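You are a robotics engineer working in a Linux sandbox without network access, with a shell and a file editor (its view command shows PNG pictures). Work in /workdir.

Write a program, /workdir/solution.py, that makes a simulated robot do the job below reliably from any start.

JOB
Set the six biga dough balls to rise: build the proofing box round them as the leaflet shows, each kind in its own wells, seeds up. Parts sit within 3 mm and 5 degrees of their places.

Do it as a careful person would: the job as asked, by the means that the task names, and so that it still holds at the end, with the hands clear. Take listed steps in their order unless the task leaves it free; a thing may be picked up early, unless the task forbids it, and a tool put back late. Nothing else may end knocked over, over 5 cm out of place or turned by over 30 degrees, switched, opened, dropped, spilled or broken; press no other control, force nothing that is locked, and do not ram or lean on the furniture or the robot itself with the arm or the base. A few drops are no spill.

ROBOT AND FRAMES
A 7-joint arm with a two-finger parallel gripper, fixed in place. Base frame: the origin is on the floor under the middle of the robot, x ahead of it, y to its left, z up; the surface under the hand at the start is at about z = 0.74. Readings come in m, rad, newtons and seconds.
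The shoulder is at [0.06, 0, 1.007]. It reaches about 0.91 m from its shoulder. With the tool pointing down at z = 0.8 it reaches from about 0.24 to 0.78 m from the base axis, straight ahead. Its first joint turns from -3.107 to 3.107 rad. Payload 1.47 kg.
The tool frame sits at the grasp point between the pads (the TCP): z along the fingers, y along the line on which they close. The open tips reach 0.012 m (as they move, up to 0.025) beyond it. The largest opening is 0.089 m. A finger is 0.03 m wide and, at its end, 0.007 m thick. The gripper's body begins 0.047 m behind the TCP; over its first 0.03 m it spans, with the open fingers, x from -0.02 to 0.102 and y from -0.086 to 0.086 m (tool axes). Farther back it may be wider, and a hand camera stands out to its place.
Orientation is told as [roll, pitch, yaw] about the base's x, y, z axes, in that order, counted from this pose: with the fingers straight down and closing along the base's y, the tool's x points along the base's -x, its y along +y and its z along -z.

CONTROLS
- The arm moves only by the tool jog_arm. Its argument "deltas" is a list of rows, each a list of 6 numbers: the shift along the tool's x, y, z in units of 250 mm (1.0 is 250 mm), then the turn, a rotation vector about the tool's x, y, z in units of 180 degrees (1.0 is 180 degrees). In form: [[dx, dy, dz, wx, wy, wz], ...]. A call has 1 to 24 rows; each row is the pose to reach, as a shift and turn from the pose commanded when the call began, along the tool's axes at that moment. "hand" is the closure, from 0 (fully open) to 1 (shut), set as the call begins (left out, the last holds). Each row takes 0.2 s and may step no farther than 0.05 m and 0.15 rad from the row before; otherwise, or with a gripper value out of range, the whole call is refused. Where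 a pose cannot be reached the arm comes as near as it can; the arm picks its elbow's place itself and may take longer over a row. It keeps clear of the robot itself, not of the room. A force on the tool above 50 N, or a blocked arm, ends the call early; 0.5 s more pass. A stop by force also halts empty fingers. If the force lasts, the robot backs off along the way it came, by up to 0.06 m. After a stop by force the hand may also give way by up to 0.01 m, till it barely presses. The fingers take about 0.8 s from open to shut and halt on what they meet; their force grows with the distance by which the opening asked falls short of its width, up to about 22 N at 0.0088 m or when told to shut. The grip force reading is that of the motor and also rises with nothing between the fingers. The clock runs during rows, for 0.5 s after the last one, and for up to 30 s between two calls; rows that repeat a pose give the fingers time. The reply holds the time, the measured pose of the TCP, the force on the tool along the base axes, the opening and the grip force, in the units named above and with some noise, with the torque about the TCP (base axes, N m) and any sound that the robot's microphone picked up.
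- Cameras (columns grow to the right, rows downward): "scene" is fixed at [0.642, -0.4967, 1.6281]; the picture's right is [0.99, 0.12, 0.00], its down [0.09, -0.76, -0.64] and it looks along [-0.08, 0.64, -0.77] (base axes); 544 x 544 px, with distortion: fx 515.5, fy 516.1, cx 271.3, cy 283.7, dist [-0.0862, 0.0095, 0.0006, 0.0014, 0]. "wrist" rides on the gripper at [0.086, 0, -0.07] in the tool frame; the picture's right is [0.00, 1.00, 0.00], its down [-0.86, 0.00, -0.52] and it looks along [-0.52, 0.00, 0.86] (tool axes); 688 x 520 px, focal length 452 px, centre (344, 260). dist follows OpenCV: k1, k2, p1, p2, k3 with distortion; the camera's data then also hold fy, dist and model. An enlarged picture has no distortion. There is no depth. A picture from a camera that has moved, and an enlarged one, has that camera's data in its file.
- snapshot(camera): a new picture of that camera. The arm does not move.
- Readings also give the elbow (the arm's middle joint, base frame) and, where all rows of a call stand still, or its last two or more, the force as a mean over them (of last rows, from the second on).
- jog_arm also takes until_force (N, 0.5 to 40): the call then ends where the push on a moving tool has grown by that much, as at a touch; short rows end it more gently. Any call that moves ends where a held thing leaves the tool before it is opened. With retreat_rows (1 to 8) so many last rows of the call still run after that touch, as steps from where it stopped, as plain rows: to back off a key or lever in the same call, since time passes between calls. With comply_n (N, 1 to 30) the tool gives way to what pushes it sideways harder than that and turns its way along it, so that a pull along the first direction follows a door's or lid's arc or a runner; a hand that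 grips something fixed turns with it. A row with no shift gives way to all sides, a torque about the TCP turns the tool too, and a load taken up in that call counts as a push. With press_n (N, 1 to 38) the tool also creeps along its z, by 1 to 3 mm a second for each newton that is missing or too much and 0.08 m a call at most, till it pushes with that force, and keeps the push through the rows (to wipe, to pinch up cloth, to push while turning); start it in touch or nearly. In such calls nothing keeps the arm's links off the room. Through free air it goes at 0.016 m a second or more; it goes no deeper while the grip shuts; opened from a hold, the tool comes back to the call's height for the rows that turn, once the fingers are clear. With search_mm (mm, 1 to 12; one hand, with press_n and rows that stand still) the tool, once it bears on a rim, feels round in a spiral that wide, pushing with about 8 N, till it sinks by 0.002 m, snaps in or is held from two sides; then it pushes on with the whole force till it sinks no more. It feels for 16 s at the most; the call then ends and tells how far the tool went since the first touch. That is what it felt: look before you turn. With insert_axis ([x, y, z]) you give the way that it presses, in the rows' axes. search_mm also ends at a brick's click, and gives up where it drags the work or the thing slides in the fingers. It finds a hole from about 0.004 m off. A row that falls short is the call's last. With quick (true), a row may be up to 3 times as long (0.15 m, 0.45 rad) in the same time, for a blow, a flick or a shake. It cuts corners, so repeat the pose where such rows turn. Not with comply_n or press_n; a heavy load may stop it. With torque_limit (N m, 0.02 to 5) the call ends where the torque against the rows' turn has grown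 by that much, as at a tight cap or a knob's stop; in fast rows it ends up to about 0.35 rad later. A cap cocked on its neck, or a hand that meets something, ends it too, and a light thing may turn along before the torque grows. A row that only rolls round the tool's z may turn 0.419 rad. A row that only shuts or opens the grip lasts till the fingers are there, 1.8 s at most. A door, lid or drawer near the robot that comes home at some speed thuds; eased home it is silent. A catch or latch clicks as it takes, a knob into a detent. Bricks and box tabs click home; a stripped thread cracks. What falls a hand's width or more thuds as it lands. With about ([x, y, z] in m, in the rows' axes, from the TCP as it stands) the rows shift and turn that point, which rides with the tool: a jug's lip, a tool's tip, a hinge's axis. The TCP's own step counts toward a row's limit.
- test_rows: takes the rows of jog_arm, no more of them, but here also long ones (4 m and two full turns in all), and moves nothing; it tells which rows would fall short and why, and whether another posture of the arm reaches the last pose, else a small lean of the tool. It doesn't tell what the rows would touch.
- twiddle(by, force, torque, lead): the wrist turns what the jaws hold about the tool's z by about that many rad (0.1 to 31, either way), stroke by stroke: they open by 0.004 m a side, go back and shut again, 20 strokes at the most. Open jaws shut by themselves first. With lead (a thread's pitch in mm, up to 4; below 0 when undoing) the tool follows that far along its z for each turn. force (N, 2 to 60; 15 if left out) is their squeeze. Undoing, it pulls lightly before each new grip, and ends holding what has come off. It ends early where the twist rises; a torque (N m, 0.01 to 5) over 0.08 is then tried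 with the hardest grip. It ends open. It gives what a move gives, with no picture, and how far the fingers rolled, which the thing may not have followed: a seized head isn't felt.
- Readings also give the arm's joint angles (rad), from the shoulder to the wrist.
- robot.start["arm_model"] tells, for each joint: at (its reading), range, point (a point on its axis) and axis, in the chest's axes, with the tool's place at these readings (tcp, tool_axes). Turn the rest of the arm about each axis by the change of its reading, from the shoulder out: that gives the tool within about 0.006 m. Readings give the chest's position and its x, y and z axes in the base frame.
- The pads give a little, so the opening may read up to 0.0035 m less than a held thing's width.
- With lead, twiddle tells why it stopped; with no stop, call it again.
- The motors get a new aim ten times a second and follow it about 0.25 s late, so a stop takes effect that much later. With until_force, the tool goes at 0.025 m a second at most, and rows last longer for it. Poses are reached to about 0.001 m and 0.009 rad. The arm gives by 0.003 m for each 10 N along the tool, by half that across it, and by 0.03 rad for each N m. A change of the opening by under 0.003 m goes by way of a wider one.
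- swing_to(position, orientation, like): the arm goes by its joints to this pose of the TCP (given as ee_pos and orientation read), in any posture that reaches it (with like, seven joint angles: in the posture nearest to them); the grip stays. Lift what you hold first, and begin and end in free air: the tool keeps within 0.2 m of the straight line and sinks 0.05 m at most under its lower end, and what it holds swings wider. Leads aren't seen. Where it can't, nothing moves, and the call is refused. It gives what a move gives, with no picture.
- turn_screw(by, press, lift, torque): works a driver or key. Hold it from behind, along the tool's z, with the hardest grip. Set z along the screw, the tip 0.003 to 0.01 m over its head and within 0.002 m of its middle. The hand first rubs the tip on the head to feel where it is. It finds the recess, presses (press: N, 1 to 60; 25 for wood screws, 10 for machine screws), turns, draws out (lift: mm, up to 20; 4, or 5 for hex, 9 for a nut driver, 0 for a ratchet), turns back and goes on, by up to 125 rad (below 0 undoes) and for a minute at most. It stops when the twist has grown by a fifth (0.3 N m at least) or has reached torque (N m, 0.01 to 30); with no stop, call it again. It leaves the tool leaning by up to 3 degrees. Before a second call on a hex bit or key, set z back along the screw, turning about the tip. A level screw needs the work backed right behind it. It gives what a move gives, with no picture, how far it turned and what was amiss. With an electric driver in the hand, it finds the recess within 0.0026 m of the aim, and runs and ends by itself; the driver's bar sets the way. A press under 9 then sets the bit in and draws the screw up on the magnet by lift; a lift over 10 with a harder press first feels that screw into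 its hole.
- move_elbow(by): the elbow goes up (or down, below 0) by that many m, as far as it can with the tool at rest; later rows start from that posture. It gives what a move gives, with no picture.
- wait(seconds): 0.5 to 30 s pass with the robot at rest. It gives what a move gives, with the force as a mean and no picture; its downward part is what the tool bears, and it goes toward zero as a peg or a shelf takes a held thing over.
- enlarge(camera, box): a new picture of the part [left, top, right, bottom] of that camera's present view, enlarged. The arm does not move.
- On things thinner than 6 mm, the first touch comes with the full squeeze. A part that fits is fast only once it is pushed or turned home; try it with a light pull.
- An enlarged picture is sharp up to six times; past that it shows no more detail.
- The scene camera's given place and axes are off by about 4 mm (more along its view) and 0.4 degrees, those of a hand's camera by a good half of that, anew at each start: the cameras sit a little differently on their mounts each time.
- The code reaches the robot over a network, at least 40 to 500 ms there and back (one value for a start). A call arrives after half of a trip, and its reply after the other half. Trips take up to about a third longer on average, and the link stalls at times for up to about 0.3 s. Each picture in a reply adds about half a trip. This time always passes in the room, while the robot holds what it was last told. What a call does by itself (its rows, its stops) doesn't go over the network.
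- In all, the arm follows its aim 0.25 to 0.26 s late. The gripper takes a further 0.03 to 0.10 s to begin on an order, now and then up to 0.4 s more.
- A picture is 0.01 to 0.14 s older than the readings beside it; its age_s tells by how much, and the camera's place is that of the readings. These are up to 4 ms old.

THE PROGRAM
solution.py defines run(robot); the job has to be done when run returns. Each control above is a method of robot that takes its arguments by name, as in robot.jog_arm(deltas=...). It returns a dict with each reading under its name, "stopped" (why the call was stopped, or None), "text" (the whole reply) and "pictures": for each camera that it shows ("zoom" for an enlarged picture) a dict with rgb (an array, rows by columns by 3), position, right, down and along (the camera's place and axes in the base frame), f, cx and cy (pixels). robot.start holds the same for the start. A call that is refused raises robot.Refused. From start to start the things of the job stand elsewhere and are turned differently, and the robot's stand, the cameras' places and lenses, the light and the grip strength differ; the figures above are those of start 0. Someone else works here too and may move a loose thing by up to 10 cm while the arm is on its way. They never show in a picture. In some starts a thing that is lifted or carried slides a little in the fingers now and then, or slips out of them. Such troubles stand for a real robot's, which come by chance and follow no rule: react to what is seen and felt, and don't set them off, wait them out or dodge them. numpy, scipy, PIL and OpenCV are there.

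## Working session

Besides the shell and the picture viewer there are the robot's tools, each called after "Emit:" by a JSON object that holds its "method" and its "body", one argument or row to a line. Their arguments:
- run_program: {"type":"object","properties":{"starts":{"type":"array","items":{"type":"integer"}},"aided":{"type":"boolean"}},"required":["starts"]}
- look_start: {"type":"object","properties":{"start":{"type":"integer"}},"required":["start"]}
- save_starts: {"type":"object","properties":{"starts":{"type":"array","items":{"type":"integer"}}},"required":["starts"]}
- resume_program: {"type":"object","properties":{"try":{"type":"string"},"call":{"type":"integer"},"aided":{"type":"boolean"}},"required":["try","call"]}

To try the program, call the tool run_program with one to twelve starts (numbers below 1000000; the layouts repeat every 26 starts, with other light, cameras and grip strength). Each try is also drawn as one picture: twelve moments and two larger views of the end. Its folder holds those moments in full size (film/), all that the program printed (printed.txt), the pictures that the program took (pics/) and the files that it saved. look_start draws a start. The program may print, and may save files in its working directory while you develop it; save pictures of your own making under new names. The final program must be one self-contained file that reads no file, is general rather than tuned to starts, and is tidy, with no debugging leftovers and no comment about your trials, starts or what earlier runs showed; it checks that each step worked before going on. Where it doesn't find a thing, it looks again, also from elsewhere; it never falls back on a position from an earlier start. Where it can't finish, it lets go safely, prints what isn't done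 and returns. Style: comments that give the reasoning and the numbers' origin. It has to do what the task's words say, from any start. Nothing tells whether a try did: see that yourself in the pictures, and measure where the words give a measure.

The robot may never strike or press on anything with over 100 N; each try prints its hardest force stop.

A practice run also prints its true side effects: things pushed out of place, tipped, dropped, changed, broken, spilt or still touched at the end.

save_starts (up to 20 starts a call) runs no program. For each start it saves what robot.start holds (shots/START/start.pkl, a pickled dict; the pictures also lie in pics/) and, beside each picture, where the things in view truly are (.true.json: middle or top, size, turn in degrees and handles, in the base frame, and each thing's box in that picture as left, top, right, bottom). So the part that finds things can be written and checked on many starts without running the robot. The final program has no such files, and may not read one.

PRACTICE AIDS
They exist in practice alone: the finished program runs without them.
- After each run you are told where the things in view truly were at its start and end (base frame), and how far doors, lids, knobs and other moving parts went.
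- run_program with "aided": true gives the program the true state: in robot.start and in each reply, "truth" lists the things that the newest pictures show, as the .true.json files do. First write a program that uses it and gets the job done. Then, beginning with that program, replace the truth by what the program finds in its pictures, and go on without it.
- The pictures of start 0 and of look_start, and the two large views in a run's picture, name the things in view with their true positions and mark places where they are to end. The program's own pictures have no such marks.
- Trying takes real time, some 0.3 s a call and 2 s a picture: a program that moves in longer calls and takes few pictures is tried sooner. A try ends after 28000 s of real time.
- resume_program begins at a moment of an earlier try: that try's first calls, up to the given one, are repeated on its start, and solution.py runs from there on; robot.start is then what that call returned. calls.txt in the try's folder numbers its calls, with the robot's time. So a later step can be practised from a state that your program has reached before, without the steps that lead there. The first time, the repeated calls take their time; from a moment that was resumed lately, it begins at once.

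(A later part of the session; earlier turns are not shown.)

```bash
cd /workdir; wc -l dev/src/*; cat dev/src/10_geom.py dev/src/20_arm.py
```

```text
   87 dev/src/10_geom.py
  187 dev/src/20_arm.py
  137 dev/src/30_shapes.py
   92 dev/src/40_parts.py
  216 dev/src/50_vision.py
   56 dev/src/55_match.py
  140 dev/src/60_kinds.py
  133 dev/src/65_find.py
  151 dev/src/70_cell.py
  158 dev/src/75_watch.py
  308 dev/src/80_skills.py
  145 dev/src/90_job.py
 1810 total
import itertools
from collections import namedtuple

import cv2
import numpy as np
from scipy.spatial import ConvexHull, KDTree
from scipy.spatial.transform import Rotation

MM = 1e-3
DEG = np.pi / 180
UP = np.array([0.0, 0.0, 1.0])
TABLE = 0.74                              # height of the table, from the robot's data sheet
FINGERS_DOWN = np.diag([-1.0, 1.0, -1.0])  # the tool's axes at orientation [0, 0, 0]


class Trouble(Exception):
    """A step did not work; the message says what was seen or felt."""


# --------------------------------------------------------------------------------------
# Poses are 4 x 4 matrices
# --------------------------------------------------------------------------------------

def turn(vector):
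    return cv2.Rodrigues(np.asarray(vector, float))[0]


def turn_vector(matrix):
    return Rotation.from_matrix(matrix[:3, :3]).as_rotvec()


def pose(position=(0, 0, 0), axes=np.eye(3)):
    result = np.eye(4)
    result[:3, :3], result[:3, 3] = axes, position
    return result


def level(x, y, z, yaw=0.0):
    return pose((x, y, z), turn(UP * yaw))


def inverse(p):
    return pose(-p[:3, :3].T @ p[:3, 3], p[:3, :3].T)


def apply(p, points):
    return np.asarray(points) @ p[:3, :3].T + p[:3, 3]


def shifted(p, by):
    return pose(p[:3, 3] + by, p[:3, :3])


def raised(p, by):
    return shifted(p, UP * by)


def at_height(p, z):
    return raised(p, z - p[2, 3])


def wrap(angle, period=2 * np.pi):
    return (angle + period / 2) % period - period / 2


def yaw_of(p):
    """Heading of a pose, taken from its y axis, which stays level when a tool is pitched."""
    return np.arctan2(-p[0, 1], p[1, 1])


def tilt_of(p):
    return np.arccos(np.clip(p[2, 2], -1, 1))


def distance(a, b):
    return np.linalg.norm(a[:3, 3] - b[:3, 3])


def tool_axes(yaw, pitch=0.0):
    """Fingers down, camera looking towards yaw. Pitch raises the camera over the fingers."""
    return turn(UP * yaw) @ turn((0, pitch, 0)) @ FINGERS_DOWN


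def unit(v):
    return v / np.maximum(np.linalg.norm(v, axis=-1, keepdims=True), 1e-12)


# --------------------------------------------------------------------------------------
# The arm
# --------------------------------------------------------------------------------------

FULL_GAP = 0.0888
SHIFT_STEP, TURN_STEP = 1 * MM, 0.009     # how finely the arm can be moved (data sheet)


def whole_steps(values, step):
    """Rounds to whole steps, a little towards zero so that noise causes no hunting."""
    return np.sign(values) * np.floor(np.abs(values) / step + 0.42) * step


def tip_depth(gap):
    """How far the finger tips stand beyond the TCP. The fingers swing on links, so the
    depth follows a circle through 12 mm (open) and 25 mm (nearly shut)."""
    return 0.0253 - 0.053 + np.sqrt(0.053 ** 2 - (gap / 2 - 0.0093) ** 2)


def tool_pose(reading):
    angles = Rotation.from_euler("xyz", reading["orientation"])
    return pose(reading["ee_pos"], angles.as_matrix() @ FINGERS_DOWN)


class Arm:
    """Moves the tool to poses given in the base frame."""

    def __init__(self, robot):
        self.robot = robot
        self.reading = robot.start
        self.aim = self.tool               # the pose last commanded; jog rows count from it
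        self.asked_gap = self.gap
        model = robot.start["arm_model"]
        chest = pose(robot.start["chest position"], np.transpose(robot.start["chest axes"]))
        self.rest = np.array(model["at"])
        self.rest_tool = pose(apply(chest, model["tcp"]), self.tool[:3, :3])
        self.pivots = apply(chest, model["point"])
        self.axes = unit(np.array(model["axis"]) @ chest[:3, :3].T)
        self.limits = np.array(model["range"])

    @property
    def tool(self):
        return tool_pose(self.reading)

    @property
    def gap(self):
        return self.reading["finger_gap"]

    @property
    def joints(self):
        return np.array(self.reading["joint angles"])

    def bearing(self, point):
        """Direction and distance of a point from the shoulder, seen from above."""
        d = np.asarray(point)[:2] - self.pivots[0, :2]
        return np.arctan2(d[1], d[0]), np.hypot(*d)

    def forward(self, joints):
        """The tool's pose and the 6 x 7 Jacobian at these joint angles."""
        link, axes, pivots = np.eye(4), np.empty((7, 3)), np.empty((7, 3))
        for k, change in enumerate(joints - self.rest):
            axes[k], pivots[k] = link[:3, :3] @ self.axes[k], apply(link, self.pivots[k])
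            r = turn(self.axes[k] * change)
            link = link @ pose(self.pivots[k] - r @ self.pivots[k], r)
        tool = link @ self.rest_tool
        return tool, np.vstack([np.cross(axes, tool[:3, 3] - pivots).T, axes.T])

    def posture(self, goal, spare=0.1):
        """Joint angles for a pose with the elbow straight up, or None.

        The joints must have spare (rad) to their ends, to the stretched arm (joint 4 at 0.4)
        and to the straight wrist (joint 6 at 0), so that small corrections remain possible."""
        wrist = goal[:3, 3] - 0.25 * goal[:3, 2]
        if np.linalg.norm(wrist - self.pivots[0]) > 0.76:
            return None
        heading, _ = self.bearing(wrist)
        q = np.array([heading, 0.4, 0, 1.6, 0, 1.2, wrap(heading - yaw_of(goal) - np.pi)])
        free = [0, 1, 3, 4, 5, 6]
        for _ in range(20):
            tool, jacobian = self.forward(q)
            error = np.r_[goal[:3, 3] - tool[:3, 3], turn_vector(goal @ inverse(tool))]
            if np.abs(error).max() < 3e-4:
                q[6] = wrap(q[6])
                margins = np.r_[q - self.limits[:, 0], self.limits[:, 1] - q,
                                (q[3] - 0.4) / 2, q[5] / 1.5]
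                return q if margins.min() > spare else None
            j = jacobian[:, free]
            step = np.linalg.solve(j.T @ j + 1e-5 * np.eye(6), j.T @ error)
            q[free] += step * min(1, 0.5 / np.abs(step).max())
        return None

    def within_reach(self, goal):
        """The pose, leaning outward (or inward, if near) by as much as the arm needs to get there."""
        heading, radius = self.bearing(goal[:3, 3])
        for lean in np.arange(0, 25, 3) * DEG * np.sign(radius - 0.4):
            leaning = pose(goal[:3, 3], turn(turn(UP * heading) @ (0, -lean, 0)) @ goal[:3, :3])
            if self.posture(leaning, 0.2) is not None:
                return leaning
        return goal

    def jog(self, poses, **options):
        """Runs through the poses; returns why the robot stopped early, or None."""
        for first in range(0, len(poses), 20):
            part = poses[first:first + 20]
            local = [inverse(self.aim) @ p for p in part]
            rows = [np.r_[p[:3, 3] / 0.25, turn_vector(p) / np.pi].tolist() for p in local]
            self.reading = self.robot.jog_arm(deltas=rows, **options)
            start, self.aim = self.aim, part[-1]
            miss = inverse(self.aim) @ self.tool
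            astray = np.linalg.norm(miss[:3, 3]) > 6 * MM or np.linalg.norm(turn_vector(miss)) > 0.05
            if self.reading["stopped"] or astray:
                # After a touch the robot aims at how far it got along its way; after any
                # other stop, at where it stands.
                way = unit(self.aim[:3, 3] - start[:3, 3])
                got = shifted(start, way * (way @ (self.tool - start)[:3, 3]))
                self.aim = got if "row's line" in self.reading["text"] else self.tool
                return self.reading["stopped"] or "the arm fell short"
        return None

    @staticmethod
    def line(start, goal, step=0.04, spin=None):
        """Poses along the straight way to the goal, eased at both ends.

        spin is the turn about the vertical, where the short way round is not wanted."""
        spin = wrap(yaw_of(goal) - yaw_of(start)) if spin is None else spin
        lean = turn_vector(turn(-UP * spin) @ goal[:3, :3] @ start[:3, :3].T)
        rows = max(distance(start, goal) / step, (abs(spin) + np.linalg.norm(lean)) / 0.14)
        speeds = np.ones(max(int(np.ceil(rows)), 1))
        if len(speeds) > 2:
            speeds = np.r_[0.5, speeds[1:], 0.5]
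        return [pose(start[:3, 3] + s * (goal[:3, 3] - start[:3, 3]),
                     turn(UP * spin * s) @ turn(lean * s) @ start[:3, :3])
                for s in np.cumsum(speeds) / speeds.sum()]

    def move(self, *corners, step=0.04, spin=None):
        """Straight moves through free air. Each corner's row is repeated, so that the arm
        comes to rest there and does not cut it."""
        stop = self.jog([p for start, goal in zip((self.aim, *corners), corners)
                         for p in self.line(start, goal, step, spin) + [goal]])
        if stop:
            raise Trouble(f"a move ended early ({stop})")

    def settle(self, goal, point=(0, 0, 0)):
        """Brings a point that rides with the tool, and the tool's axes, as near to goal as the
        drives allow. They move in whole steps, so the aim is changed by whole steps too."""
        for _ in range(3):
            spin = whole_steps(turn_vector(goal @ inverse(self.tool)), TURN_STEP)
            turned = pose(self.tool[:3, 3], turn(spin) @ self.tool[:3, :3])
            shift = whole_steps(apply(goal, point) - apply(turned, point), SHIFT_STEP)
            note("settle", (apply(goal, point) - apply(self.tool, point)) / MM, turn_vector(goal @ inverse(self.tool)) / MM)
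            if not (spin.any() or shift[:2].any() or abs(shift[2]) > SHIFT_STEP):
                break
            self.move(pose(self.aim[:3, 3] + shift, turn(spin) @ self.aim[:3, :3]))

    def feel(self):
        """The mean force and torque on the tool at rest."""
        self.jog([self.aim] * 3)
        return np.r_[self.reading["force"], self.reading["moment"]]

    def spin_to(self, goal):
        """The turn about the vertical that keeps the last joint inside its range."""
        q = self.posture(goal)
        if q is None:
            raise Trouble("a pose is out of reach")
        short = wrap(yaw_of(goal) - yaw_of(self.aim))
        swept = self.bearing(goal[:3, 3])[0] - self.bearing(self.aim[:3, 3])[0]
        wanted = swept - (q[6] - self.joints[6])
        return wanted + wrap(short - wanted)

    def swing(self, goal):
        """A move by the joints, which also brings the elbow back up."""
        q = self.posture(goal)
        if q is None:
            raise Trouble("a pose is out of reach")
        angles = Rotation.from_matrix(goal[:3, :3] @ FINGERS_DOWN).as_euler("xyz")
        self.reading = self.robot.swing_to(position=goal[:3, 3].tolist(),
                                           orientation=angles.tolist(), like=q.tolist())
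        self.aim = goal
        if self.reading["stopped"] or distance(self.tool, goal) > 4 * MM:
            self.aim = self.tool
            raise Trouble(f"a swing ended early ({self.reading['stopped']})")

    def set_gap(self, gap):
        self.asked_gap = max(gap, 0)
        self.jog([self.aim], hand=float(np.clip(1 - gap / FULL_GAP, 0, 1)))
```

```bash
cd /workdir; cat dev/src/30_shapes.py dev/src/40_parts.py
```

```text
# --------------------------------------------------------------------------------------
# Shapes
# --------------------------------------------------------------------------------------

def along(a, b, spacing):
    """Evenly spaced points between a and b, half a space in from the ends."""
    count = max(int(round(np.linalg.norm(b - a) / spacing)), 1)
    return a + ((np.arange(count) + 0.5) / count)[:, None] * (b - a)


class Solid:
    """A convex body, with points along its edges from which its outline is chosen."""

    def __init__(self, corners):
        self.corners = np.asarray(corners, float)
        hull = ConvexHull(self.corners)
        self.faces = self.corners[hull.simplices]
        self.planes = np.unique(hull.equations.round(7), axis=0)
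        self.middle = self.corners.mean(0)
        self.radius = np.linalg.norm(self.corners - self.middle, axis=1).max()
        rows = []
        for face, neighbours in enumerate(hull.neighbors):
            for k, other in enumerate(neighbours):
                n1, n2 = hull.equations[[face, other], :3]
                if other > face and n1 @ n2 < 0.99999:
                    a, b = np.delete(self.faces[face], k, axis=0)
                    rows += [(p, unit(b - a), n1, n2) for p in along(a, b, 1.5 * MM)]
        self.edges = np.array(rows)

    def outline(self, eye):
        """Rows of (point, tangent, outward direction) on the outline seen from eye."""
        point, tangent, n1, n2 = self.edges.transpose(1, 0, 2)
        sight = eye - point
        rim = (np.sum(n1 * sight, 1) > 0) != (np.sum(n2 * sight, 1) > 0)
        return np.stack([point, tangent, n1 + n2], 1)[rim]

    def entry(self, eye, points):
        """Where the rays from eye to the points enter: 1 at the point, inf for a miss."""
        rays, result = points - eye, np.full(len(points), np.inf)
        near = np.linalg.norm(np.cross(unit(rays), self.middle - eye), axis=1) < self.radius
        height = self.planes[:, :3] @ eye + self.planes[:, 3]
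        rate = rays[near] @ self.planes[:, :3].T
        t = -height / np.where(np.abs(rate) < 1e-12, 1e-12, rate)
        enter = np.where(rate <= -1e-12, t, 0).max(1)
        leave = np.where(rate > -1e-12, t, np.inf).min(1)
        result[near] = np.where(enter < leave, enter, np.inf)
        return result

    def surface(self, spacing):
        """Points all over the surface."""
        points = []
        for a, b, c in self.faces:
            n = int(max(np.linalg.norm([b - a, c - a, c - b], axis=1)) / spacing) + 1
            i, j = np.triu_indices(n + 1)
            points.append(a + np.outer(i / n, b - a) + np.outer(1 - j / n, c - a))
        points = np.vstack(points)
        return points[np.unique((points / spacing).round(), axis=0, return_index=True)[1]]


def block(x, y, z, bevel=0.0):
    """A box from three (low, high) pairs in mm."""
    corners = np.array(list(itertools.product(x, y, z)), float)
    inward = bevel * np.sign(corners.mean(0) - corners)
    return Solid(np.vstack([corners + inward * (1 - axis) for axis in np.eye(3)]) * MM)


def lathe(profile, sides=32, x=0.0, y=0.0):
    """A round body from (radius, height) pairs in mm."""
    return Solid(np.array([(*p, z) for r, z in profile for p in circle(r, x, y, sides)]) * MM)


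def marked(corners, z, sign=1, closed=True):
    """Edge points of a level polygon (mm). With sign 1 the polygon's left side, its inside
    when it runs anticlockwise, is the brighter one."""
    corners = np.array([(x, y, z) for x, y in corners]) * MM
    ends = np.roll(corners, -1, 0) if closed else corners[1:]
    return np.array([(p, unit(b - a), sign * np.cross(unit(b - a), UP))
                     for a, b in zip(corners, ends) for p in along(a, b, 1.5 * MM)])


def rectangle(x, y):
    (x0, x1), (y0, y1) = sorted(x), sorted(y)
    return [(x0, y0), (x1, y0), (x1, y1), (x0, y1)]


def circle(radius, x=0.0, y=0.0, sides=48):
    angles = np.arange(sides) * 2 * np.pi / sides
    return np.c_[x + radius * np.cos(angles), y + radius * np.sin(angles)]


GREY, BLUE = (0.33, 0.33, 0.33), (-1, 0, 1)


def coloured(rows, colour):
    return np.concatenate([rows, np.broadcast_to(colour, (len(rows), 1, 3))], 1)


class Shape:
    """What a part looks like and how much room it takes.

    solids give its outline; colour is the mix of R, G and B that is higher on the part than
    beside it (0: any change of colour is an edge). marks are further edges of that colour,
    shades those between bright and dark. rough tells how exact the edges are (mm)."""

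    def __init__(self, solids, colour, marks=(), shades=(), outlined=True, bulk=(), rough=0.2,
                 spacing=3):
        self.solids, self.colour, self.outlined, self.rough = solids, colour, outlined, rough * MM
        self.marks = np.vstack([np.zeros((0, 4, 3))] + [coloured(rows, colour) for rows in marks]
                               + [coloured(rows, GREY) for rows in shades])
        self.cloud = np.vstack([s.surface(spacing * MM) for s in [*solids, *bulk]])
        self.box = np.array([self.cloud.min(0), self.cloud.max(0)])
        self.corners = np.array(list(itertools.product(*self.box.T)))
        self.middle, self.radius = self.box.mean(0), np.linalg.norm(self.box[1] - self.box[0]) / 2

    def entry(self, eye, points):
        if not (unit(points - eye) @ (self.middle - eye) + 1e-9).clip(0).max(initial=0) ** 2 \
                > np.sum(np.square(self.middle - eye)) - self.radius ** 2:
            return np.full(len(points), np.inf)         # all rays pass far from the part
        return np.min([s.entry(eye, points) for s in self.solids], axis=0)

    def edges(self, eye):
        """Rows of (point, tangent, outward direction, colour) on the edges that can be seen
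        from eye, all in the part's own frame."""
        rows = self.marks
        if self.outlined:
            outline = np.vstack([s.outline(eye) for s in self.solids])
            point, tangent, outward = outline.transpose(1, 0, 2)
            side = unit(np.cross(tangent, point - eye))
            side *= np.sign(np.sum(side * outward, 1))[:, None]
            # An outline counts only where the part does not go on beside it.
            alone = np.isinf(np.minimum(self.entry(eye, point + 0.3 * MM * side),
                                        self.entry(eye, point + 1.5 * MM * side)))
            rows = np.vstack([rows, coloured(np.stack([point, tangent, side], 1)[alone], self.colour)])
        reach = np.linalg.norm(rows[:, 0] - eye, axis=1)
        return rows[(1 - self.entry(eye, rows[:, 0])) * reach < 1.0 * MM]


# Sizes in mm, measured on the parts with the hand's camera. Each part's origin is the
# middle of its underside, with x along its length.
CORNERS = ((1, 1), (-1, 1), (-1, -1), (1, -1))
PLATE_TOP, POST_TOP = 20.0, 118.0


def mirrored(x, y):
    """A rectangle of the first quadrant, repeated in all four."""
    return [(sx * np.array(x), sy * np.array(y)) for sx, sy in CORNERS]


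def make_base():
    """Plate and posts. Each post has two slots between thin lips."""
    tops = (mirrored((109.5, 123), (79.5, 93))
            + mirrored((102.5, 109.5), (79.5, 82.3)) + mirrored((102.5, 109.5), (88.7, 93))
            + mirrored((109.5, 112.3), (72.5, 79.5)) + mirrored((118.7, 123), (72.5, 79.5)))
    solids = [block((-123, 123), (-93, 93), (0, PLATE_TOP), 1.3)]
    solids += [block(x, y, (PLATE_TOP, POST_TOP)) for x, y in tops]
    rim = [(102.5, 93), (102.5, 88.7), (109.5, 88.7), (109.5, 82.3), (102.5, 82.3),
           (102.5, 79.5), (109.5, 79.5), (109.5, 72.5), (112.3, 72.5), (112.3, 79.5),
           (118.7, 79.5), (118.7, 72.5), (123, 72.5), (123, 93)]
    marks = [marked(np.array(rim) * (sx, sy), POST_TOP, sx * sy) for sx, sy in CORNERS]
    seat = [(84.5, 38.5), (101, 38.5), (101, 61.5), (84.5, 61.5), (84.5, 57.7), (97, 57.7),
            (97, 42.3), (84.5, 42.3)]
    corner = [(61, 12), (65, 12), (65, 32), (45, 32), (45, 28), (61, 28)]
    for (rim, top), (sx, sy) in itertools.product(((seat, 29.7), (corner, 25.7)), CORNERS):
        marks.append(marked(np.array(rim) * (sx, sy), top, sx * sy))
    marks.append(marked(rectangle((-123.2, 123.2), (-93.2, 93.2)), PLATE_TOP - 1.3))
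    return Shape(solids, (0.5, 0, 0.5), marks, outlined=False)


def make_pan():
    """A floor, a thin wall, and a ring round each well. The metal mirrors the room, so only
    the flat tops of wall and rings, which are always bright, are used as edges."""
    solids = [block((-101, 101), (-71, 71), (0, 3))]
    for s in (1, -1):
        solids += [block((-100, 100), (s * 71, s * 73), (0, 23.7)),
                   block((s * 101, s * 103), (-70, 70), (0, 23.7))]
    marks = []
    for out, sign in ((2.1, 1), (-0.1, -1)):
        for s in (1, -1):
            marks += [marked(s * np.array([(88, 71 + out), (-88, 71 + out)]), 23.7, sign, False),
                      marked(s * np.array([(101 + out, -58), (101 + out, 58)]), 23.7, sign, False)]
    for x, y in itertools.product((-WELL_X, 0, WELL_X), (-WELL_Y, WELL_Y)):
        solids.append(lathe([(28, 3), (28, 8.4)], 12, x, y))
        marks += [marked(circle(27.9, x, y), 8.4), marked(circle(25.9, x, y), 8.4, -1)]
    return Shape(solids, GREY, marks, outlined=False)


def make_pane(length):
    """The blue bars along the top and the sides; the glass between them can hardly be seen.

    Seen from above, only the lower ends and the dark seams between the bars tell where the
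    pane is lengthwise. They are short, so they are counted several times."""
    x, y = length / 2, (-2.5, 2.5)
    bars = [block((-x, x), y, (86, 98)), block((-x, 12 - x), y, (0, 98)), block((x - 12, x), y, (0, 98))]
    ends = [marked([(s * x, -2), (s * x, 2)], 0, s, False) for s in (1, -1)]
    seams = [marked([(at + 0.2 * s, -2), (at + 0.2 * s, 2)], 98, -s, False)
             for at in (x - 12, 12 - x) for s in (1, -1)]
    return Shape(bars, BLUE, 6 * ends, 3 * seams, bulk=[block((-x, x), (-1, 1), (0, 98))])


def make_lid():
    """The blue frame, with a bevel down to the glass, and the knob's pale top with its hole.
    A lip 9 mm deep under the frame drops into the box."""
    rings = [(np.array(CORNERS) * (x, y), z) for x, y, z in
             ((123.2, 93.1, 9), (123.2, 93.1, 13.75), (105, 75, 13.75), (103.4, 73.4, 13))]
    bars = [Solid(np.array([(*ring[k + j], z) for j in (-1, 0) for ring, z in rings]) * MM)
            for k in range(4)]
    knob = [marked(circle(17.1), KNOB_TOP), marked(circle(3.25), KNOB_TOP - 2, -1)]
    return Shape(bars, BLUE, shades=3 * knob, rough=0.4,
                 bulk=[block((-109, 109), (-79, 79), (0, 13)), lathe([(17.2, 13), (17.2, KNOB_TOP)])])


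WELL_X, WELL_Y, WELL_FLOOR, KNOB_TOP = 64.2, 33.0, 3.0, 37.4
BASE, PAN, LID = make_base(), make_pan(), make_lid()
LONG_PANE, SHORT_PANE = make_pane(217), make_pane(157)
TILE = Shape([block((-60, 60), (-27, 27), (0, 17), 0.9)], (1, -1, 0), rough=0.3)
RAIL = Shape([block((-96, 96), (-7, 7), (0, 20), 0.6)], (1, 0, -1))
BALL = Shape([lathe([(16, 0), (20.1, 4), (23, 8), (24.3, 12), (24.5, 16), (24.4, 20), (23.6, 24),
                     (21.1, 28), (18.3, 31), (12, 34.4), (1, 36.5)], 48)], 0, rough=0.6)
THERMOMETER = Shape([lathe([(0.9, 0), (2.5, 2.3), (2.5, 58.5)], 16),
                     lathe([(19.6, 58.5), (21, 60), (21, 70.5), (19.2, 71.8)], 48)],
                    0, shades=[marked(circle(19.1), 71.8)])
THERMOMETER_HEAD = np.array([0, 0, 65]) * MM
BLOCK = Shape([block((-24, 24), (-24, 24), (0, 65))], (1, -1, 0))
RACK = Shape([block((-58, 58), (-76, 76), (0, 32))], (1, 0, -1), rough=1.5)
BOARD = Shape([block((-120, 120), (-77.5, 77.5), (0, 12))], (1, -1, 0))
LEAFLET = Shape([Solid(np.array([(x, y, z) for x in (-210, 210)
                                 for y, z in ((-40, 0), (94, 265), (152, 0))]) * MM)],
                (1, -1, 1), spacing=8)      # its origin lies 40 mm in from its front edge
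```

```bash
cd /workdir; cat dev/src/50_vision.py dev/src/55_match.py dev/src/60_kinds.py
```

```text
# --------------------------------------------------------------------------------------
# Pictures, and fitting shapes to them
# --------------------------------------------------------------------------------------

def hand_boxes(gap):
    """The hand as (low corner, high corner) boxes in the tool frame, in m."""
    g, tip = gap / 2 / MM, tip_depth(gap) / MM
    spread = 52 + 34 * gap / FULL_GAP
    boxes = []
    for s in (1, -1):
        boxes += [((-16, 16), (s * g, s * (g + 7.5)), (tip - 41, tip)),             # pad
                  ((-9, 9), (s * g, s * (g + 14.5)), (tip - 41, tip - 8.5)),        # its back
                  ((-14, 14), (s * g, s * (g + 19)), (tip - 56, tip - 40)),         # knuckle
                  ((-10, 10), (s * g, s * (g + 36)), (-60, tip - 52))]              # link
    boxes += [((-10, 10), (-spread, spread), (-95, tip - 59)),                      # outer links
              ((-28, 28), (-53, 53), (-100, -47)), ((-42, 42), (-55, 55), (-290, -100)),
              ((28, 112), (-15, 15), (-128, -66)),                                  # camera
              ((-56, -28), (-18, 18), (-124, -83))]                                 # rear box
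    return np.sort(np.array(boxes, float), axis=2).transpose(0, 2, 1) * MM


class Lens:
    """The correction from a camera's reported pose to its true one, and its colour cast."""

    def __init__(self):
        self.fix, self.cast = np.eye(4), np.zeros(2, np.float32)

    def balance(self, views):
        """Takes the green of the table as the zero of all hues."""
        hues = np.vstack([view.hues[view.free > 0][::7] for view in views])
        self.cast = np.median(hues[(hues < -0.04).all(1)], axis=0)


def blurred(image, sigma):
    return cv2.GaussianBlur(image, (0, 0), sigma)


def despeckled(image, size):
    """The image without its bright specks of up to size pixels."""
    size = int(np.clip(size, 3, 41)) | 1
    return cv2.morphologyEx(image, cv2.MORPH_OPEN,
                            cv2.getStructuringElement(cv2.MORPH_ELLIPSE, (size, size)))


class View:
    """One picture, with the camera's pose and the hand's at that moment."""

    def __init__(self, reading, camera, lens):
        picture = reading["pictures"][camera]
        self.lens, self.tool, self.gap = lens, tool_pose(reading), reading["finger_gap"]
        self.rgb = blurred(picture["rgb"].astype(np.float32), 0.6)
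        # Ratios of colours stay the same in light and shade, hence the logarithm.
        self.log = np.log(self.rgb + 6)
        self.hues = self.log[..., ::2] - self.log[..., 1:2]
        axes = np.column_stack([picture["right"], picture["down"], picture["along"]])
        self.reported = pose(picture["position"], Rotation.from_matrix(axes).as_matrix())
        self.focal = np.array([picture["f"], picture.get("fy", picture["f"])])
        self.centre = np.array([picture["cx"], picture["cy"]]) - 0.5
        self.size = np.array(self.rgb.shape[1::-1])
        self.load = []                      # (shape, pose) of what the hand holds
        self.free = np.ones(self.rgb.shape[:2], np.uint8)
        for low, high in hand_boxes(self.gap)[:8]:
            corners = list(itertools.product(*zip(low - 1.5 * MM, high + 1.5 * MM)))
            pixels, depth = self.project(apply(self.tool, corners))
            if depth.min() > 0:
                cv2.fillConvexPoly(self.free, cv2.convexHull(pixels.astype(np.int32)), 0)

    @property
    def camera(self):
        return self.reported @ self.lens.fix

    @property
    def eye(self):
        return self.camera[:3, 3]

    def project(self, points):
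        local = apply(inverse(self.camera), points)
        depth = local[..., 2]
        return self.centre + self.focal * local[..., :2] / np.maximum(depth, 1e-3)[..., None], depth

    def on_level(self, pixels, z):
        """The points at height z that the pixels show."""
        flat = (np.asarray(pixels, float) - self.centre) / self.focal
        rays = np.concatenate([flat, np.ones_like(flat[..., :1])], -1) @ self.camera[:3, :3].T
        return self.eye + rays * ((z - self.eye[2]) / rays[..., 2:])

    def cover(self, parts):
        """A mask of the pixels that the parts, given as (shape, pose), take up."""
        mask = np.zeros_like(self.free)
        for shape, where in parts:
            for solid in shape.solids:
                pixels, depth = self.project(apply(where, solid.corners))
                if depth.min() > 0.01:
                    cv2.fillConvexPoly(mask, cv2.convexHull(pixels.round().astype(np.int32)), 1)
        return cv2.dilate(mask, np.ones((5, 5), np.uint8))

    def shows(self, points, border=3):
        """Which points lie in the picture and not behind a finger."""
        pixels, depth = self.project(points)
        good = (depth > 0.02) & ((pixels > border) & (pixels < self.size - 1 - border)).all(-1)
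        u, v = pixels[good].round().astype(int).T
        good[good] = self.free[v, u] > 0
        return good


def sample(image, pixels):
    pixels = pixels.astype(np.float32)
    return cv2.remap(image, pixels[..., 0], pixels[..., 1], cv2.INTER_LINEAR,
                     borderMode=cv2.BORDER_REPLICATE)


def visible_edges(view, shape, where, hiding, most=700):
    """The shape's edge points that the view shows; hiding lists (shape, pose) in the way."""
    rows = shape.edges(apply(inverse(where), view.eye))
    rows = rows[view.shows(apply(where, rows[:, 0]))]
    rows = rows[::len(rows) // most + 1]
    for other, place in [*hiding, *view.load]:
        if len(rows):
            back = inverse(place)
            rows = rows[other.entry(apply(back, view.eye), apply(back @ where, rows[:, 0])) > 0.995]
    return rows


def edge_normals(view, where, rows):
    """For each edge point, the direction in the picture that leads outward across it."""
    points = apply(where, rows[:, 0])
    tangent, outward = (view.project(points + 1e-4 * rows[:, k] @ where[:3, :3].T)[0]
                        - view.project(points)[0] for k in (1, 2))
    normal = unit(tangent)[:, ::-1] * (1, -1)
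    return normal * np.where(np.sum(normal * outward, 1) < 0, -1, 1)[:, None]


def find_edges(view, where, rows, window):
    """Looks across each expected edge, within window pixels, for the steepest step.

    Returns the pixels found, the outward normals and the steps' strengths (0 for none)."""
    pixels, normal = view.project(apply(where, rows[:, 0]))[0], edge_normals(view, where, rows)
    tangent = normal[:, ::-1] * (1, -1)
    offsets = np.arange(-window - 1, window + 1.01, 0.5)
    across = pixels[:, None] + offsets[:, None] * normal[:, None]
    profile = sum(sample(view.rgb, across + k * tangent[:, None]) for k in (-1.2, 0, 1.2)) / 3
    fall = profile[:, :-2] - profile[:, 2:]
    fall = np.where(rows[:, 3].any(1, keepdims=True), np.sum(fall * rows[:, 3:], 2),
                    np.linalg.norm(fall, axis=2))
    left, middle, right = fall[:, :-2], fall[:, 1:-1], fall[:, 2:]
    offsets = offsets[2:-2]
    peaks = np.where((middle >= left) & (middle > right), np.maximum(middle, 0), 0)
    best = np.argmax(peaks * np.exp(-0.7 * (offsets / window) ** 2), axis=1)
    index = np.arange(len(rows)), best
    bend = np.minimum(left[index] - 2 * middle[index] + right[index], -1e-6)
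    found = offsets[best] + 0.5 * np.clip(0.5 * (left[index] - right[index]) / bend, -0.5, 0.5)
    return pixels + found[:, None] * normal, normal, peaks[index]


WEAKEST_EDGE = 2.5                        # grey levels per pixel; the grain stays below it

# A pose matched to pictures. support tells from 0 to 1 how well all its edges were found,
# firm the same for those that most surely tell whether it is still there.
Fit = namedtuple("Fit", "where support firm")


def fit(shape, where, views, slack, reach, hiding=(), frame=None, lens_slack=(0,) * 6):
    """Moves a shape until its edges lie on those in the views, first looking reach (m) far.

    slack holds how far it may be from the first guess, as three shifts (m) and three turns
    (rad) along the axes of frame; a 0 holds that direction. With lens_slack the camera's
    mounting is fitted too."""
    frame = pose(where[:3, 3]) if frame is None else frame
    slack = np.r_[slack, lens_slack]
    free, lens = slack > 0, views[0].lens
    first, first_fix, state = where, lens.fix, np.zeros(12)
    for number, share in enumerate((1, 0.7, 0.45, 0.25, 0, 0)):
        if number % 2 == 0:
            edges = [visible_edges(view, shape, where, hiding) for view in views]
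        matches, strength, window = [], [], []
        for view, rows in zip(views, edges):
            if len(rows):
                # Errors count in pixels, or in the shape's own roughness where that is more.
                scale = view.focal[0] / np.median(view.project(apply(where, rows[:, 0]))[1])
                least = max(1.0, shape.rough * scale)
                wide = max(share * reach * scale, 2 * least)
                pixels, normal, step = find_edges(view, where, rows, wide)
                matches.append((view, rows[:, 0], pixels, normal / least))
                strength, window = np.r_[strength, step], np.r_[window, [wide / least] * len(rows)]
        if not matches:
            lens.fix = first_fix
            return Fit(first, 0, 0)
        weight = (strength > WEAKEST_EDGE) * np.minimum(strength / (np.median(strength) + 1), 1)
        for cut in (window, window * 0.7, np.maximum(window * 0.5, 1.2)):
            errors, jacobians = [], []
            for view, local, pixels, normal in matches:
                points = apply(where, local)
                seen = apply(inverse(view.camera), points)
                errors.append(np.sum(normal * (pixels - view.project(points)[0]), 1))
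                pull = normal * view.focal / seen[:, 2:]
                pull = np.c_[pull, -np.sum(pull * seen[:, :2], 1) / seen[:, 2]]
                in_frame = pull @ view.camera[:3, :3].T @ frame[:3, :3]
                lever = apply(inverse(frame), points) - state[:3]
                jacobians.append(np.c_[in_frame, np.cross(lever, in_frame),
                                       -pull, -np.cross(seen, pull)])
            error, jacobian = np.concatenate(errors), np.vstack(jacobians)[:, free]
            # Neighbouring edge points share their errors, so each counts for little.
            w = 0.3 * weight * np.maximum(1 - (error / cut) ** 2, 0) ** 2
            prior = 1 / slack[free] ** 2
            state[free] += np.linalg.solve(jacobian.T @ (w[:, None] * jacobian) + np.diag(prior),
                                           jacobian.T @ (w * error) - prior * state[free])
            where = frame @ pose(state[:3], turn(state[3:6])) @ inverse(frame) @ first
            lens.fix = first_fix @ pose(state[6:9], turn(state[9:]))
    # A part that has slid along its length still matches its long edges, so both sorts of
    # edge must be found, and in the newest view, unless that hides them.
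    found = (np.abs(error) < 1.2) & (weight > 0)
    newest, lengthwise = found[len(found) - len(edges[-1]):], np.abs(edges[-1][:, 1, 0]) > 0.7
    firm = min((newest[sort].sum() + 2) / (sort.sum() + 2) for sort in (lengthwise, ~lengthwise))
    return Fit(where, found.sum() / max(len(found), 100), firm)


SEED_LINE = 14 * MM                       # the seeds reach down to about a ball's widest part


def outline_scores(view, shape, where, shifts, hiding, width):
    """For each shift of a shape, how well its edges stand out in the view (0 to 1), and the
    share of them that can be seen. Colours are compared width (m) either side of an edge."""
    rows = visible_edges(view, shape, where, hiding, most=110)
    if len(rows) < 12:
        return np.zeros((2, len(shifts)))
    points = apply(where, rows[:, 0])
    pixels, depth = view.project(points + shifts[:, None])
    scale = view.focal[0] / np.median(depth)
    normal = edge_normals(view, where, rows) * max(width * scale, 1.0)
    # Only the part of the picture that is needed gets filtered.
    low = np.clip(pixels.min((0, 1)) - 8 * MM * scale, 0, view.size - 8).astype(int)
    high = np.clip(pixels.max((0, 1)) + 8 * MM * scale, 8, view.size).astype(int)
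    image, at = view.log[low[1]:high[1], low[0]:high[0]], pixels - low

    def contrast(picture):
        picture = blurred(picture, 0.5 * max(width * scale, 1.0))
        step = sample(picture, at - normal) - sample(picture, at + normal)
        grey = step.mean(2, keepdims=True)
        size = np.sqrt(np.square(grey[..., 0]) + 4 * np.square(step - grey).sum(2))
        return size / (size + 0.1)          # a faint edge counts nearly as much as a sharp one

    score = contrast(image)
    if shape is BALL:
        # Seeds make edges everywhere. So the seeded part is judged without its specks, and
        # specks beyond the outline show that it is in the wrong place.
        plain = despeckled(image, SPECK * scale)
        specks = blurred(np.minimum((image - plain).mean(2), 0.3), MM * scale)
        score = np.where(rows[:, 0, 2] > SEED_LINE, contrast(plain), score)
        score -= 2 * sample(specks, at + unit(normal) * 3 * MM * scale)
    seen = sample(view.free, pixels) * ((pixels > 2) & (pixels < view.size - 3)).all(2)
    return np.array([(score * seen).sum(1) / np.maximum(seen.sum(1), 0.7 * len(rows)),
                     np.full(len(shifts), min(len(rows) / 60, 1))])


def search(shape, where, views, spans, hiding=(), axes=np.eye(3), finest=0.5 * MM, costs=(0, 0, 0)):
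    """Tries all shifts within spans (m, along axes), first on a coarse grid, then on finer
    ones round the best. Unlike fit, this cannot be caught by a wrong edge nearby. costs are
    taken off the score for each millimetre along the axes."""
    first, spans, step = where, np.array(spans, float), max(max(spans) / 8, 2 * MM)
    while True:
        steps = [step * np.arange(-n, n + 1) for n in np.floor(spans / step + 0.5)]
        shifts = np.stack(np.meshgrid(*steps), -1).reshape(-1, 3) @ axes.T
        score, share = np.stack([outline_scores(view, shape, where, shifts, hiding,
                                                max(0.6 * step, MM)) for view in views], 1)
        mean = (score * share).sum(0) / np.maximum(share.sum(0), 1)
        best = np.argmax(mean - np.abs(((where - first)[:3, 3] + shifts) @ axes) @ costs / MM)
        where = shifted(where, shifts[best])
        if step <= finest:
            return Fit(where, mean[best], score[-1, best])
        spans, step = np.minimum(spans, step), step / 2


# --------------------------------------------------------------------------------------
# Kinds of things, and how each is held
# --------------------------------------------------------------------------------------

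class Grip:
    """A way to hold a part: the tool's pose in the part's frame, and the width held.

    The pads' middle line runs through point, and the tips end that far beyond it (mm).
    A hand that leans outward reaches farther, so a light part may be taken with the pads
    askew by some degrees; it turns flat to them as it comes free."""

    def __init__(self, point, beyond, width, yaw, pitch=0, roll=0, askew=0, cost=0.0):
        axes = tool_axes(yaw * DEG, pitch * DEG) @ turn((roll * DEG, 0, 0))
        self.width, self.cost = width * MM, cost + bool(askew) + abs(askew) / 10
        depth = beyond * MM - tip_depth(self.width)
        self.tool = pose(np.array(point) * MM + depth * axes[:, 2], axes)
        pivot = pose((0, 0, -depth))
        self.taking = self.tool @ pivot @ pose(axes=turn((askew * DEG, 0, 0))) @ inverse(pivot)


def end_grips(offset, z, beyonds, width, askews=(0,)):
    """Grips across a long part, so far from its middle that the camera sees one end."""
    return [Grip((-s * offset, 0, z), beyond, width, 90 - 90 * s, pitch, askew=askew,
                 cost=0.2 * (beyonds[0] - beyond) + abs(pitch) / 6)
            for s in (1, -1) for beyond in beyonds for pitch in (0, 18, -18) for askew in askews]


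ASKEW = (0, 5, -5, 9, -9, 13, -13, 17, -17, 21, -21)

# Tints as ranges of log(red / green) and log(blue / green), both less the table's, and of
# how speckled the surface is. Measured on the parts, with a margin.
SPECK = 5.5 * MM            # the size of the dough's specks between the seeds
ANY = (-9, 9)
GREEN = ((-0.09, 0.08), (-0.1, 0.1), ANY)
PALE = ((0.09, 0.23), (0.11, 0.3), ANY)
STEELY = ((0.03, 0.23), (0.05, 0.33), ANY)      # steel also mirrors some of the table
WOODEN = ((0.24, 0.55), (-0.4, 0.03), ANY)
FLOURY = ((0.1, 0.5), (-0.3, 0.27), ANY)
BRICK_RED = ((0.57, 1), (-0.35, 0), ANY)
SKY_BLUE = ((-0.5, -0.08), (0.15, 0.55), ANY)
DOUGHY = ((0.1, 0.24), (0.02, 0.22), (-9, 0.04))
BLUE_SEEDS = ((0.09, 0.25), (0.11, 0.36), (0.07, 9))
BROWN_SEEDS = ((0.27, 0.65), (-0.18, 0.15), (0.07, 9))


class Kind:
    """count: how many there are. face: the height at which the tint shows from above (mm).
    levels: the heights over the table at which it may stand (mm). turns: how many turns about its z leave it the same. entry: how deep it goes into its
    seat (mm). The slacks tell how far a picture may correct its pose at rest and in the hand,
    in mm and mrad."""

    def __init__(self, name, count, shape, tint, face, grips=(), turns=2, entry=0, doubt=0.7,
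                 levels=(0,),
                 rest_slack=(8, 8, 1, 2, 2, 80), hand_slack=(4, 0.7, 3, 8, 60, 8)):
        self.name, self.count, self.shape, self.grips = name, count, shape, grips
        self.tint, self.face, self.entry, self.doubt = tint, face * MM, entry * MM, doubt * MM
        self.proof = 0.53 if shape is BALL else 0.45    # the support that tells it from look-alikes
        self.levels = TABLE + np.array(levels) * MM
        self.turns = [level(0, 0, 0, 2 * np.pi * k / turns) for k in range(turns)]
        self.rest_slack, self.hand_slack = np.array(rest_slack) * MM, np.array(hand_slack) * MM


class Thing:
    def __init__(self, kind):
        self.kind, self.where = kind, np.eye(4)
        self.home = self.where              # where it last stood on the table
        self.lost = True                    # where is not to be trusted
        self.host = self.seat = None        # the thing that it has been set in, and its place there

    def rides_on(self, other):
        return self.host is not None and (self.host is other or self.host.rides_on(other))

    @property
    def cloud(self):
        return apply(self.where, self.kind.shape.cloud)


def ball_kind(name, tint):
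    grips = [Grip((0, 0, z), 3, 48, yaw, pitch, roll, cost=cost) for yaw in range(0, 360, 15)
             for pitch in (0, 12, 24, 30, 36, 45, -12, -24)
             for z, roll, cost in ((16, 0, 0), (18.5, 0, 0.7), (18.5, 11, 1), (18.5, -11, 1))]
    return Kind(f"{name} dough ball", 2, BALL, tint, 26, grips, turns=24,
                rest_slack=(8, 8, 8, 0, 0, 0), hand_slack=(4, 1, 3, 0, 0, 0))


def thermometer_grips():
    """The head is held by its rim, leaning so that the camera sees the stem from the side.

    If it lies on its face, only the pads' lower corners reach down to the rim. Held by its
    faces it cannot go into the lid, but it can be fetched from far out."""
    grips = []
    for yaw in range(0, 360, 15):
        grips += [Grip((0, 0, 65), beyond, 42, yaw, -lean, cost=(11 - beyond) / 4)
                  for lean in (0, 15, 27, 36, 45, 60, 72, 90, 105, 120) for beyond in (11, 7)]
        grips += [Grip((0, 0, 49.5), 11.5, 42, yaw, -lean, cost=1) for lean in (122, 128)]
        for roll, askew in itertools.product((90, -90), (0, 12, -12, 22, -22, 32, -32)):
            off_centre = turn(UP * yaw * DEG) @ (0, 13 * np.sign(roll), 65)
            grips.append(Grip(off_centre, 8, 13, yaw, roll=roll, askew=askew, cost=1))
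    return grips


def pane_kind(name, shape):
    """The camera stands 86 mm out from the fingers and has to see the pane's end face. Grips
    nearer to the end, or leaning along the pane, reach farther where the stand is askew."""
    grips = [Grip((s * (from_end - shape.box[1, 0] / MM), 0, 92), 18, 5, 90 - 90 * s, pitch, cost=cost)
             for from_end, pitch, cost in ((72, 0, 0), (48, 0, 0.5), (48, -18, 1)) for s in (1, -1)]
    return Kind(name, 2, shape, SKY_BLUE, 94, grips, entry=98, levels=(8,),
                rest_slack=(8, 8, 1, 20, 4, 80))


K_BASE = Kind("proofing box base", 1, BASE, PALE, 20)
K_TILE = Kind("terracotta warming tile", 1, TILE, BRICK_RED, 14, end_grips(0, 11, [7, 4], 54), entry=6)
K_RAIL = Kind("wooden rail", 2, RAIL, WOODEN, 14, end_grips(24, 14, [4, 2], 14, ASKEW), entry=10)
K_PAN = Kind("roll pan", 1, PAN, PALE, 20, [Grip((x, s * 72, 9), 0, 2, yaw, cost=abs(x) / 30)
                               for x in (0, -25, 25) for s in (1, -1) for yaw in (0, 180)],
             hand_slack=(4, 1.5, 3, 60, 40, 15))
FLOURED = ball_kind("floured", DOUGHY)
POPPY = ball_kind("poppy seed", BLUE_SEEDS)
FLAX = ball_kind("flax seed", BROWN_SEEDS)
K_LONG = pane_kind("long side pane", LONG_PANE)
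K_SHORT = pane_kind("short side pane", SHORT_PANE)
PANES = (K_LONG, K_SHORT)
K_LID = Kind("proofing box lid", 1, LID, SKY_BLUE, 13,
             [Grip((0, 0, 28), 10.5 - abs(pitch) / 6, 34.4, yaw, pitch,
                   cost=0.3 * (yaw % 180 == 0) + abs(pitch) / 10)
              for yaw in range(0, 360, 90) for pitch in (0, 18, -18)],
             entry=8, hand_slack=(4, 1, 3, 20, 60, 60))
K_THERMOMETER = Kind("dial thermometer", 1, THERMOMETER, STEELY, 20, thermometer_grips(),
                     turns=24, entry=58.5, doubt=3, levels=(0, 55), rest_slack=(8, 8, 4, 150, 150, 150),
                     hand_slack=(4, 1, 4, 40, 150, 40))
K_RACK = Kind("pane stand", 1, RACK, WOODEN, 28)
K_BLOCK = Kind("thermometer block", 1, BLOCK, WOODEN, 45, turns=4)
K_BOARD = Kind("floured board", 1, BOARD, FLOURY, 12)
K_LEAFLET = Kind("leaflet", 1, LEAFLET, PALE, 10, turns=1)

# The order in which things are looked for: those found first rule out look-alikes.
KINDS = (K_BASE, K_PAN, K_LID, K_TILE, K_LEAFLET, K_LONG, K_SHORT, K_RACK, K_RAIL,
         POPPY, FLAX, FLOURED, K_BOARD, K_BLOCK, K_THERMOMETER)
```

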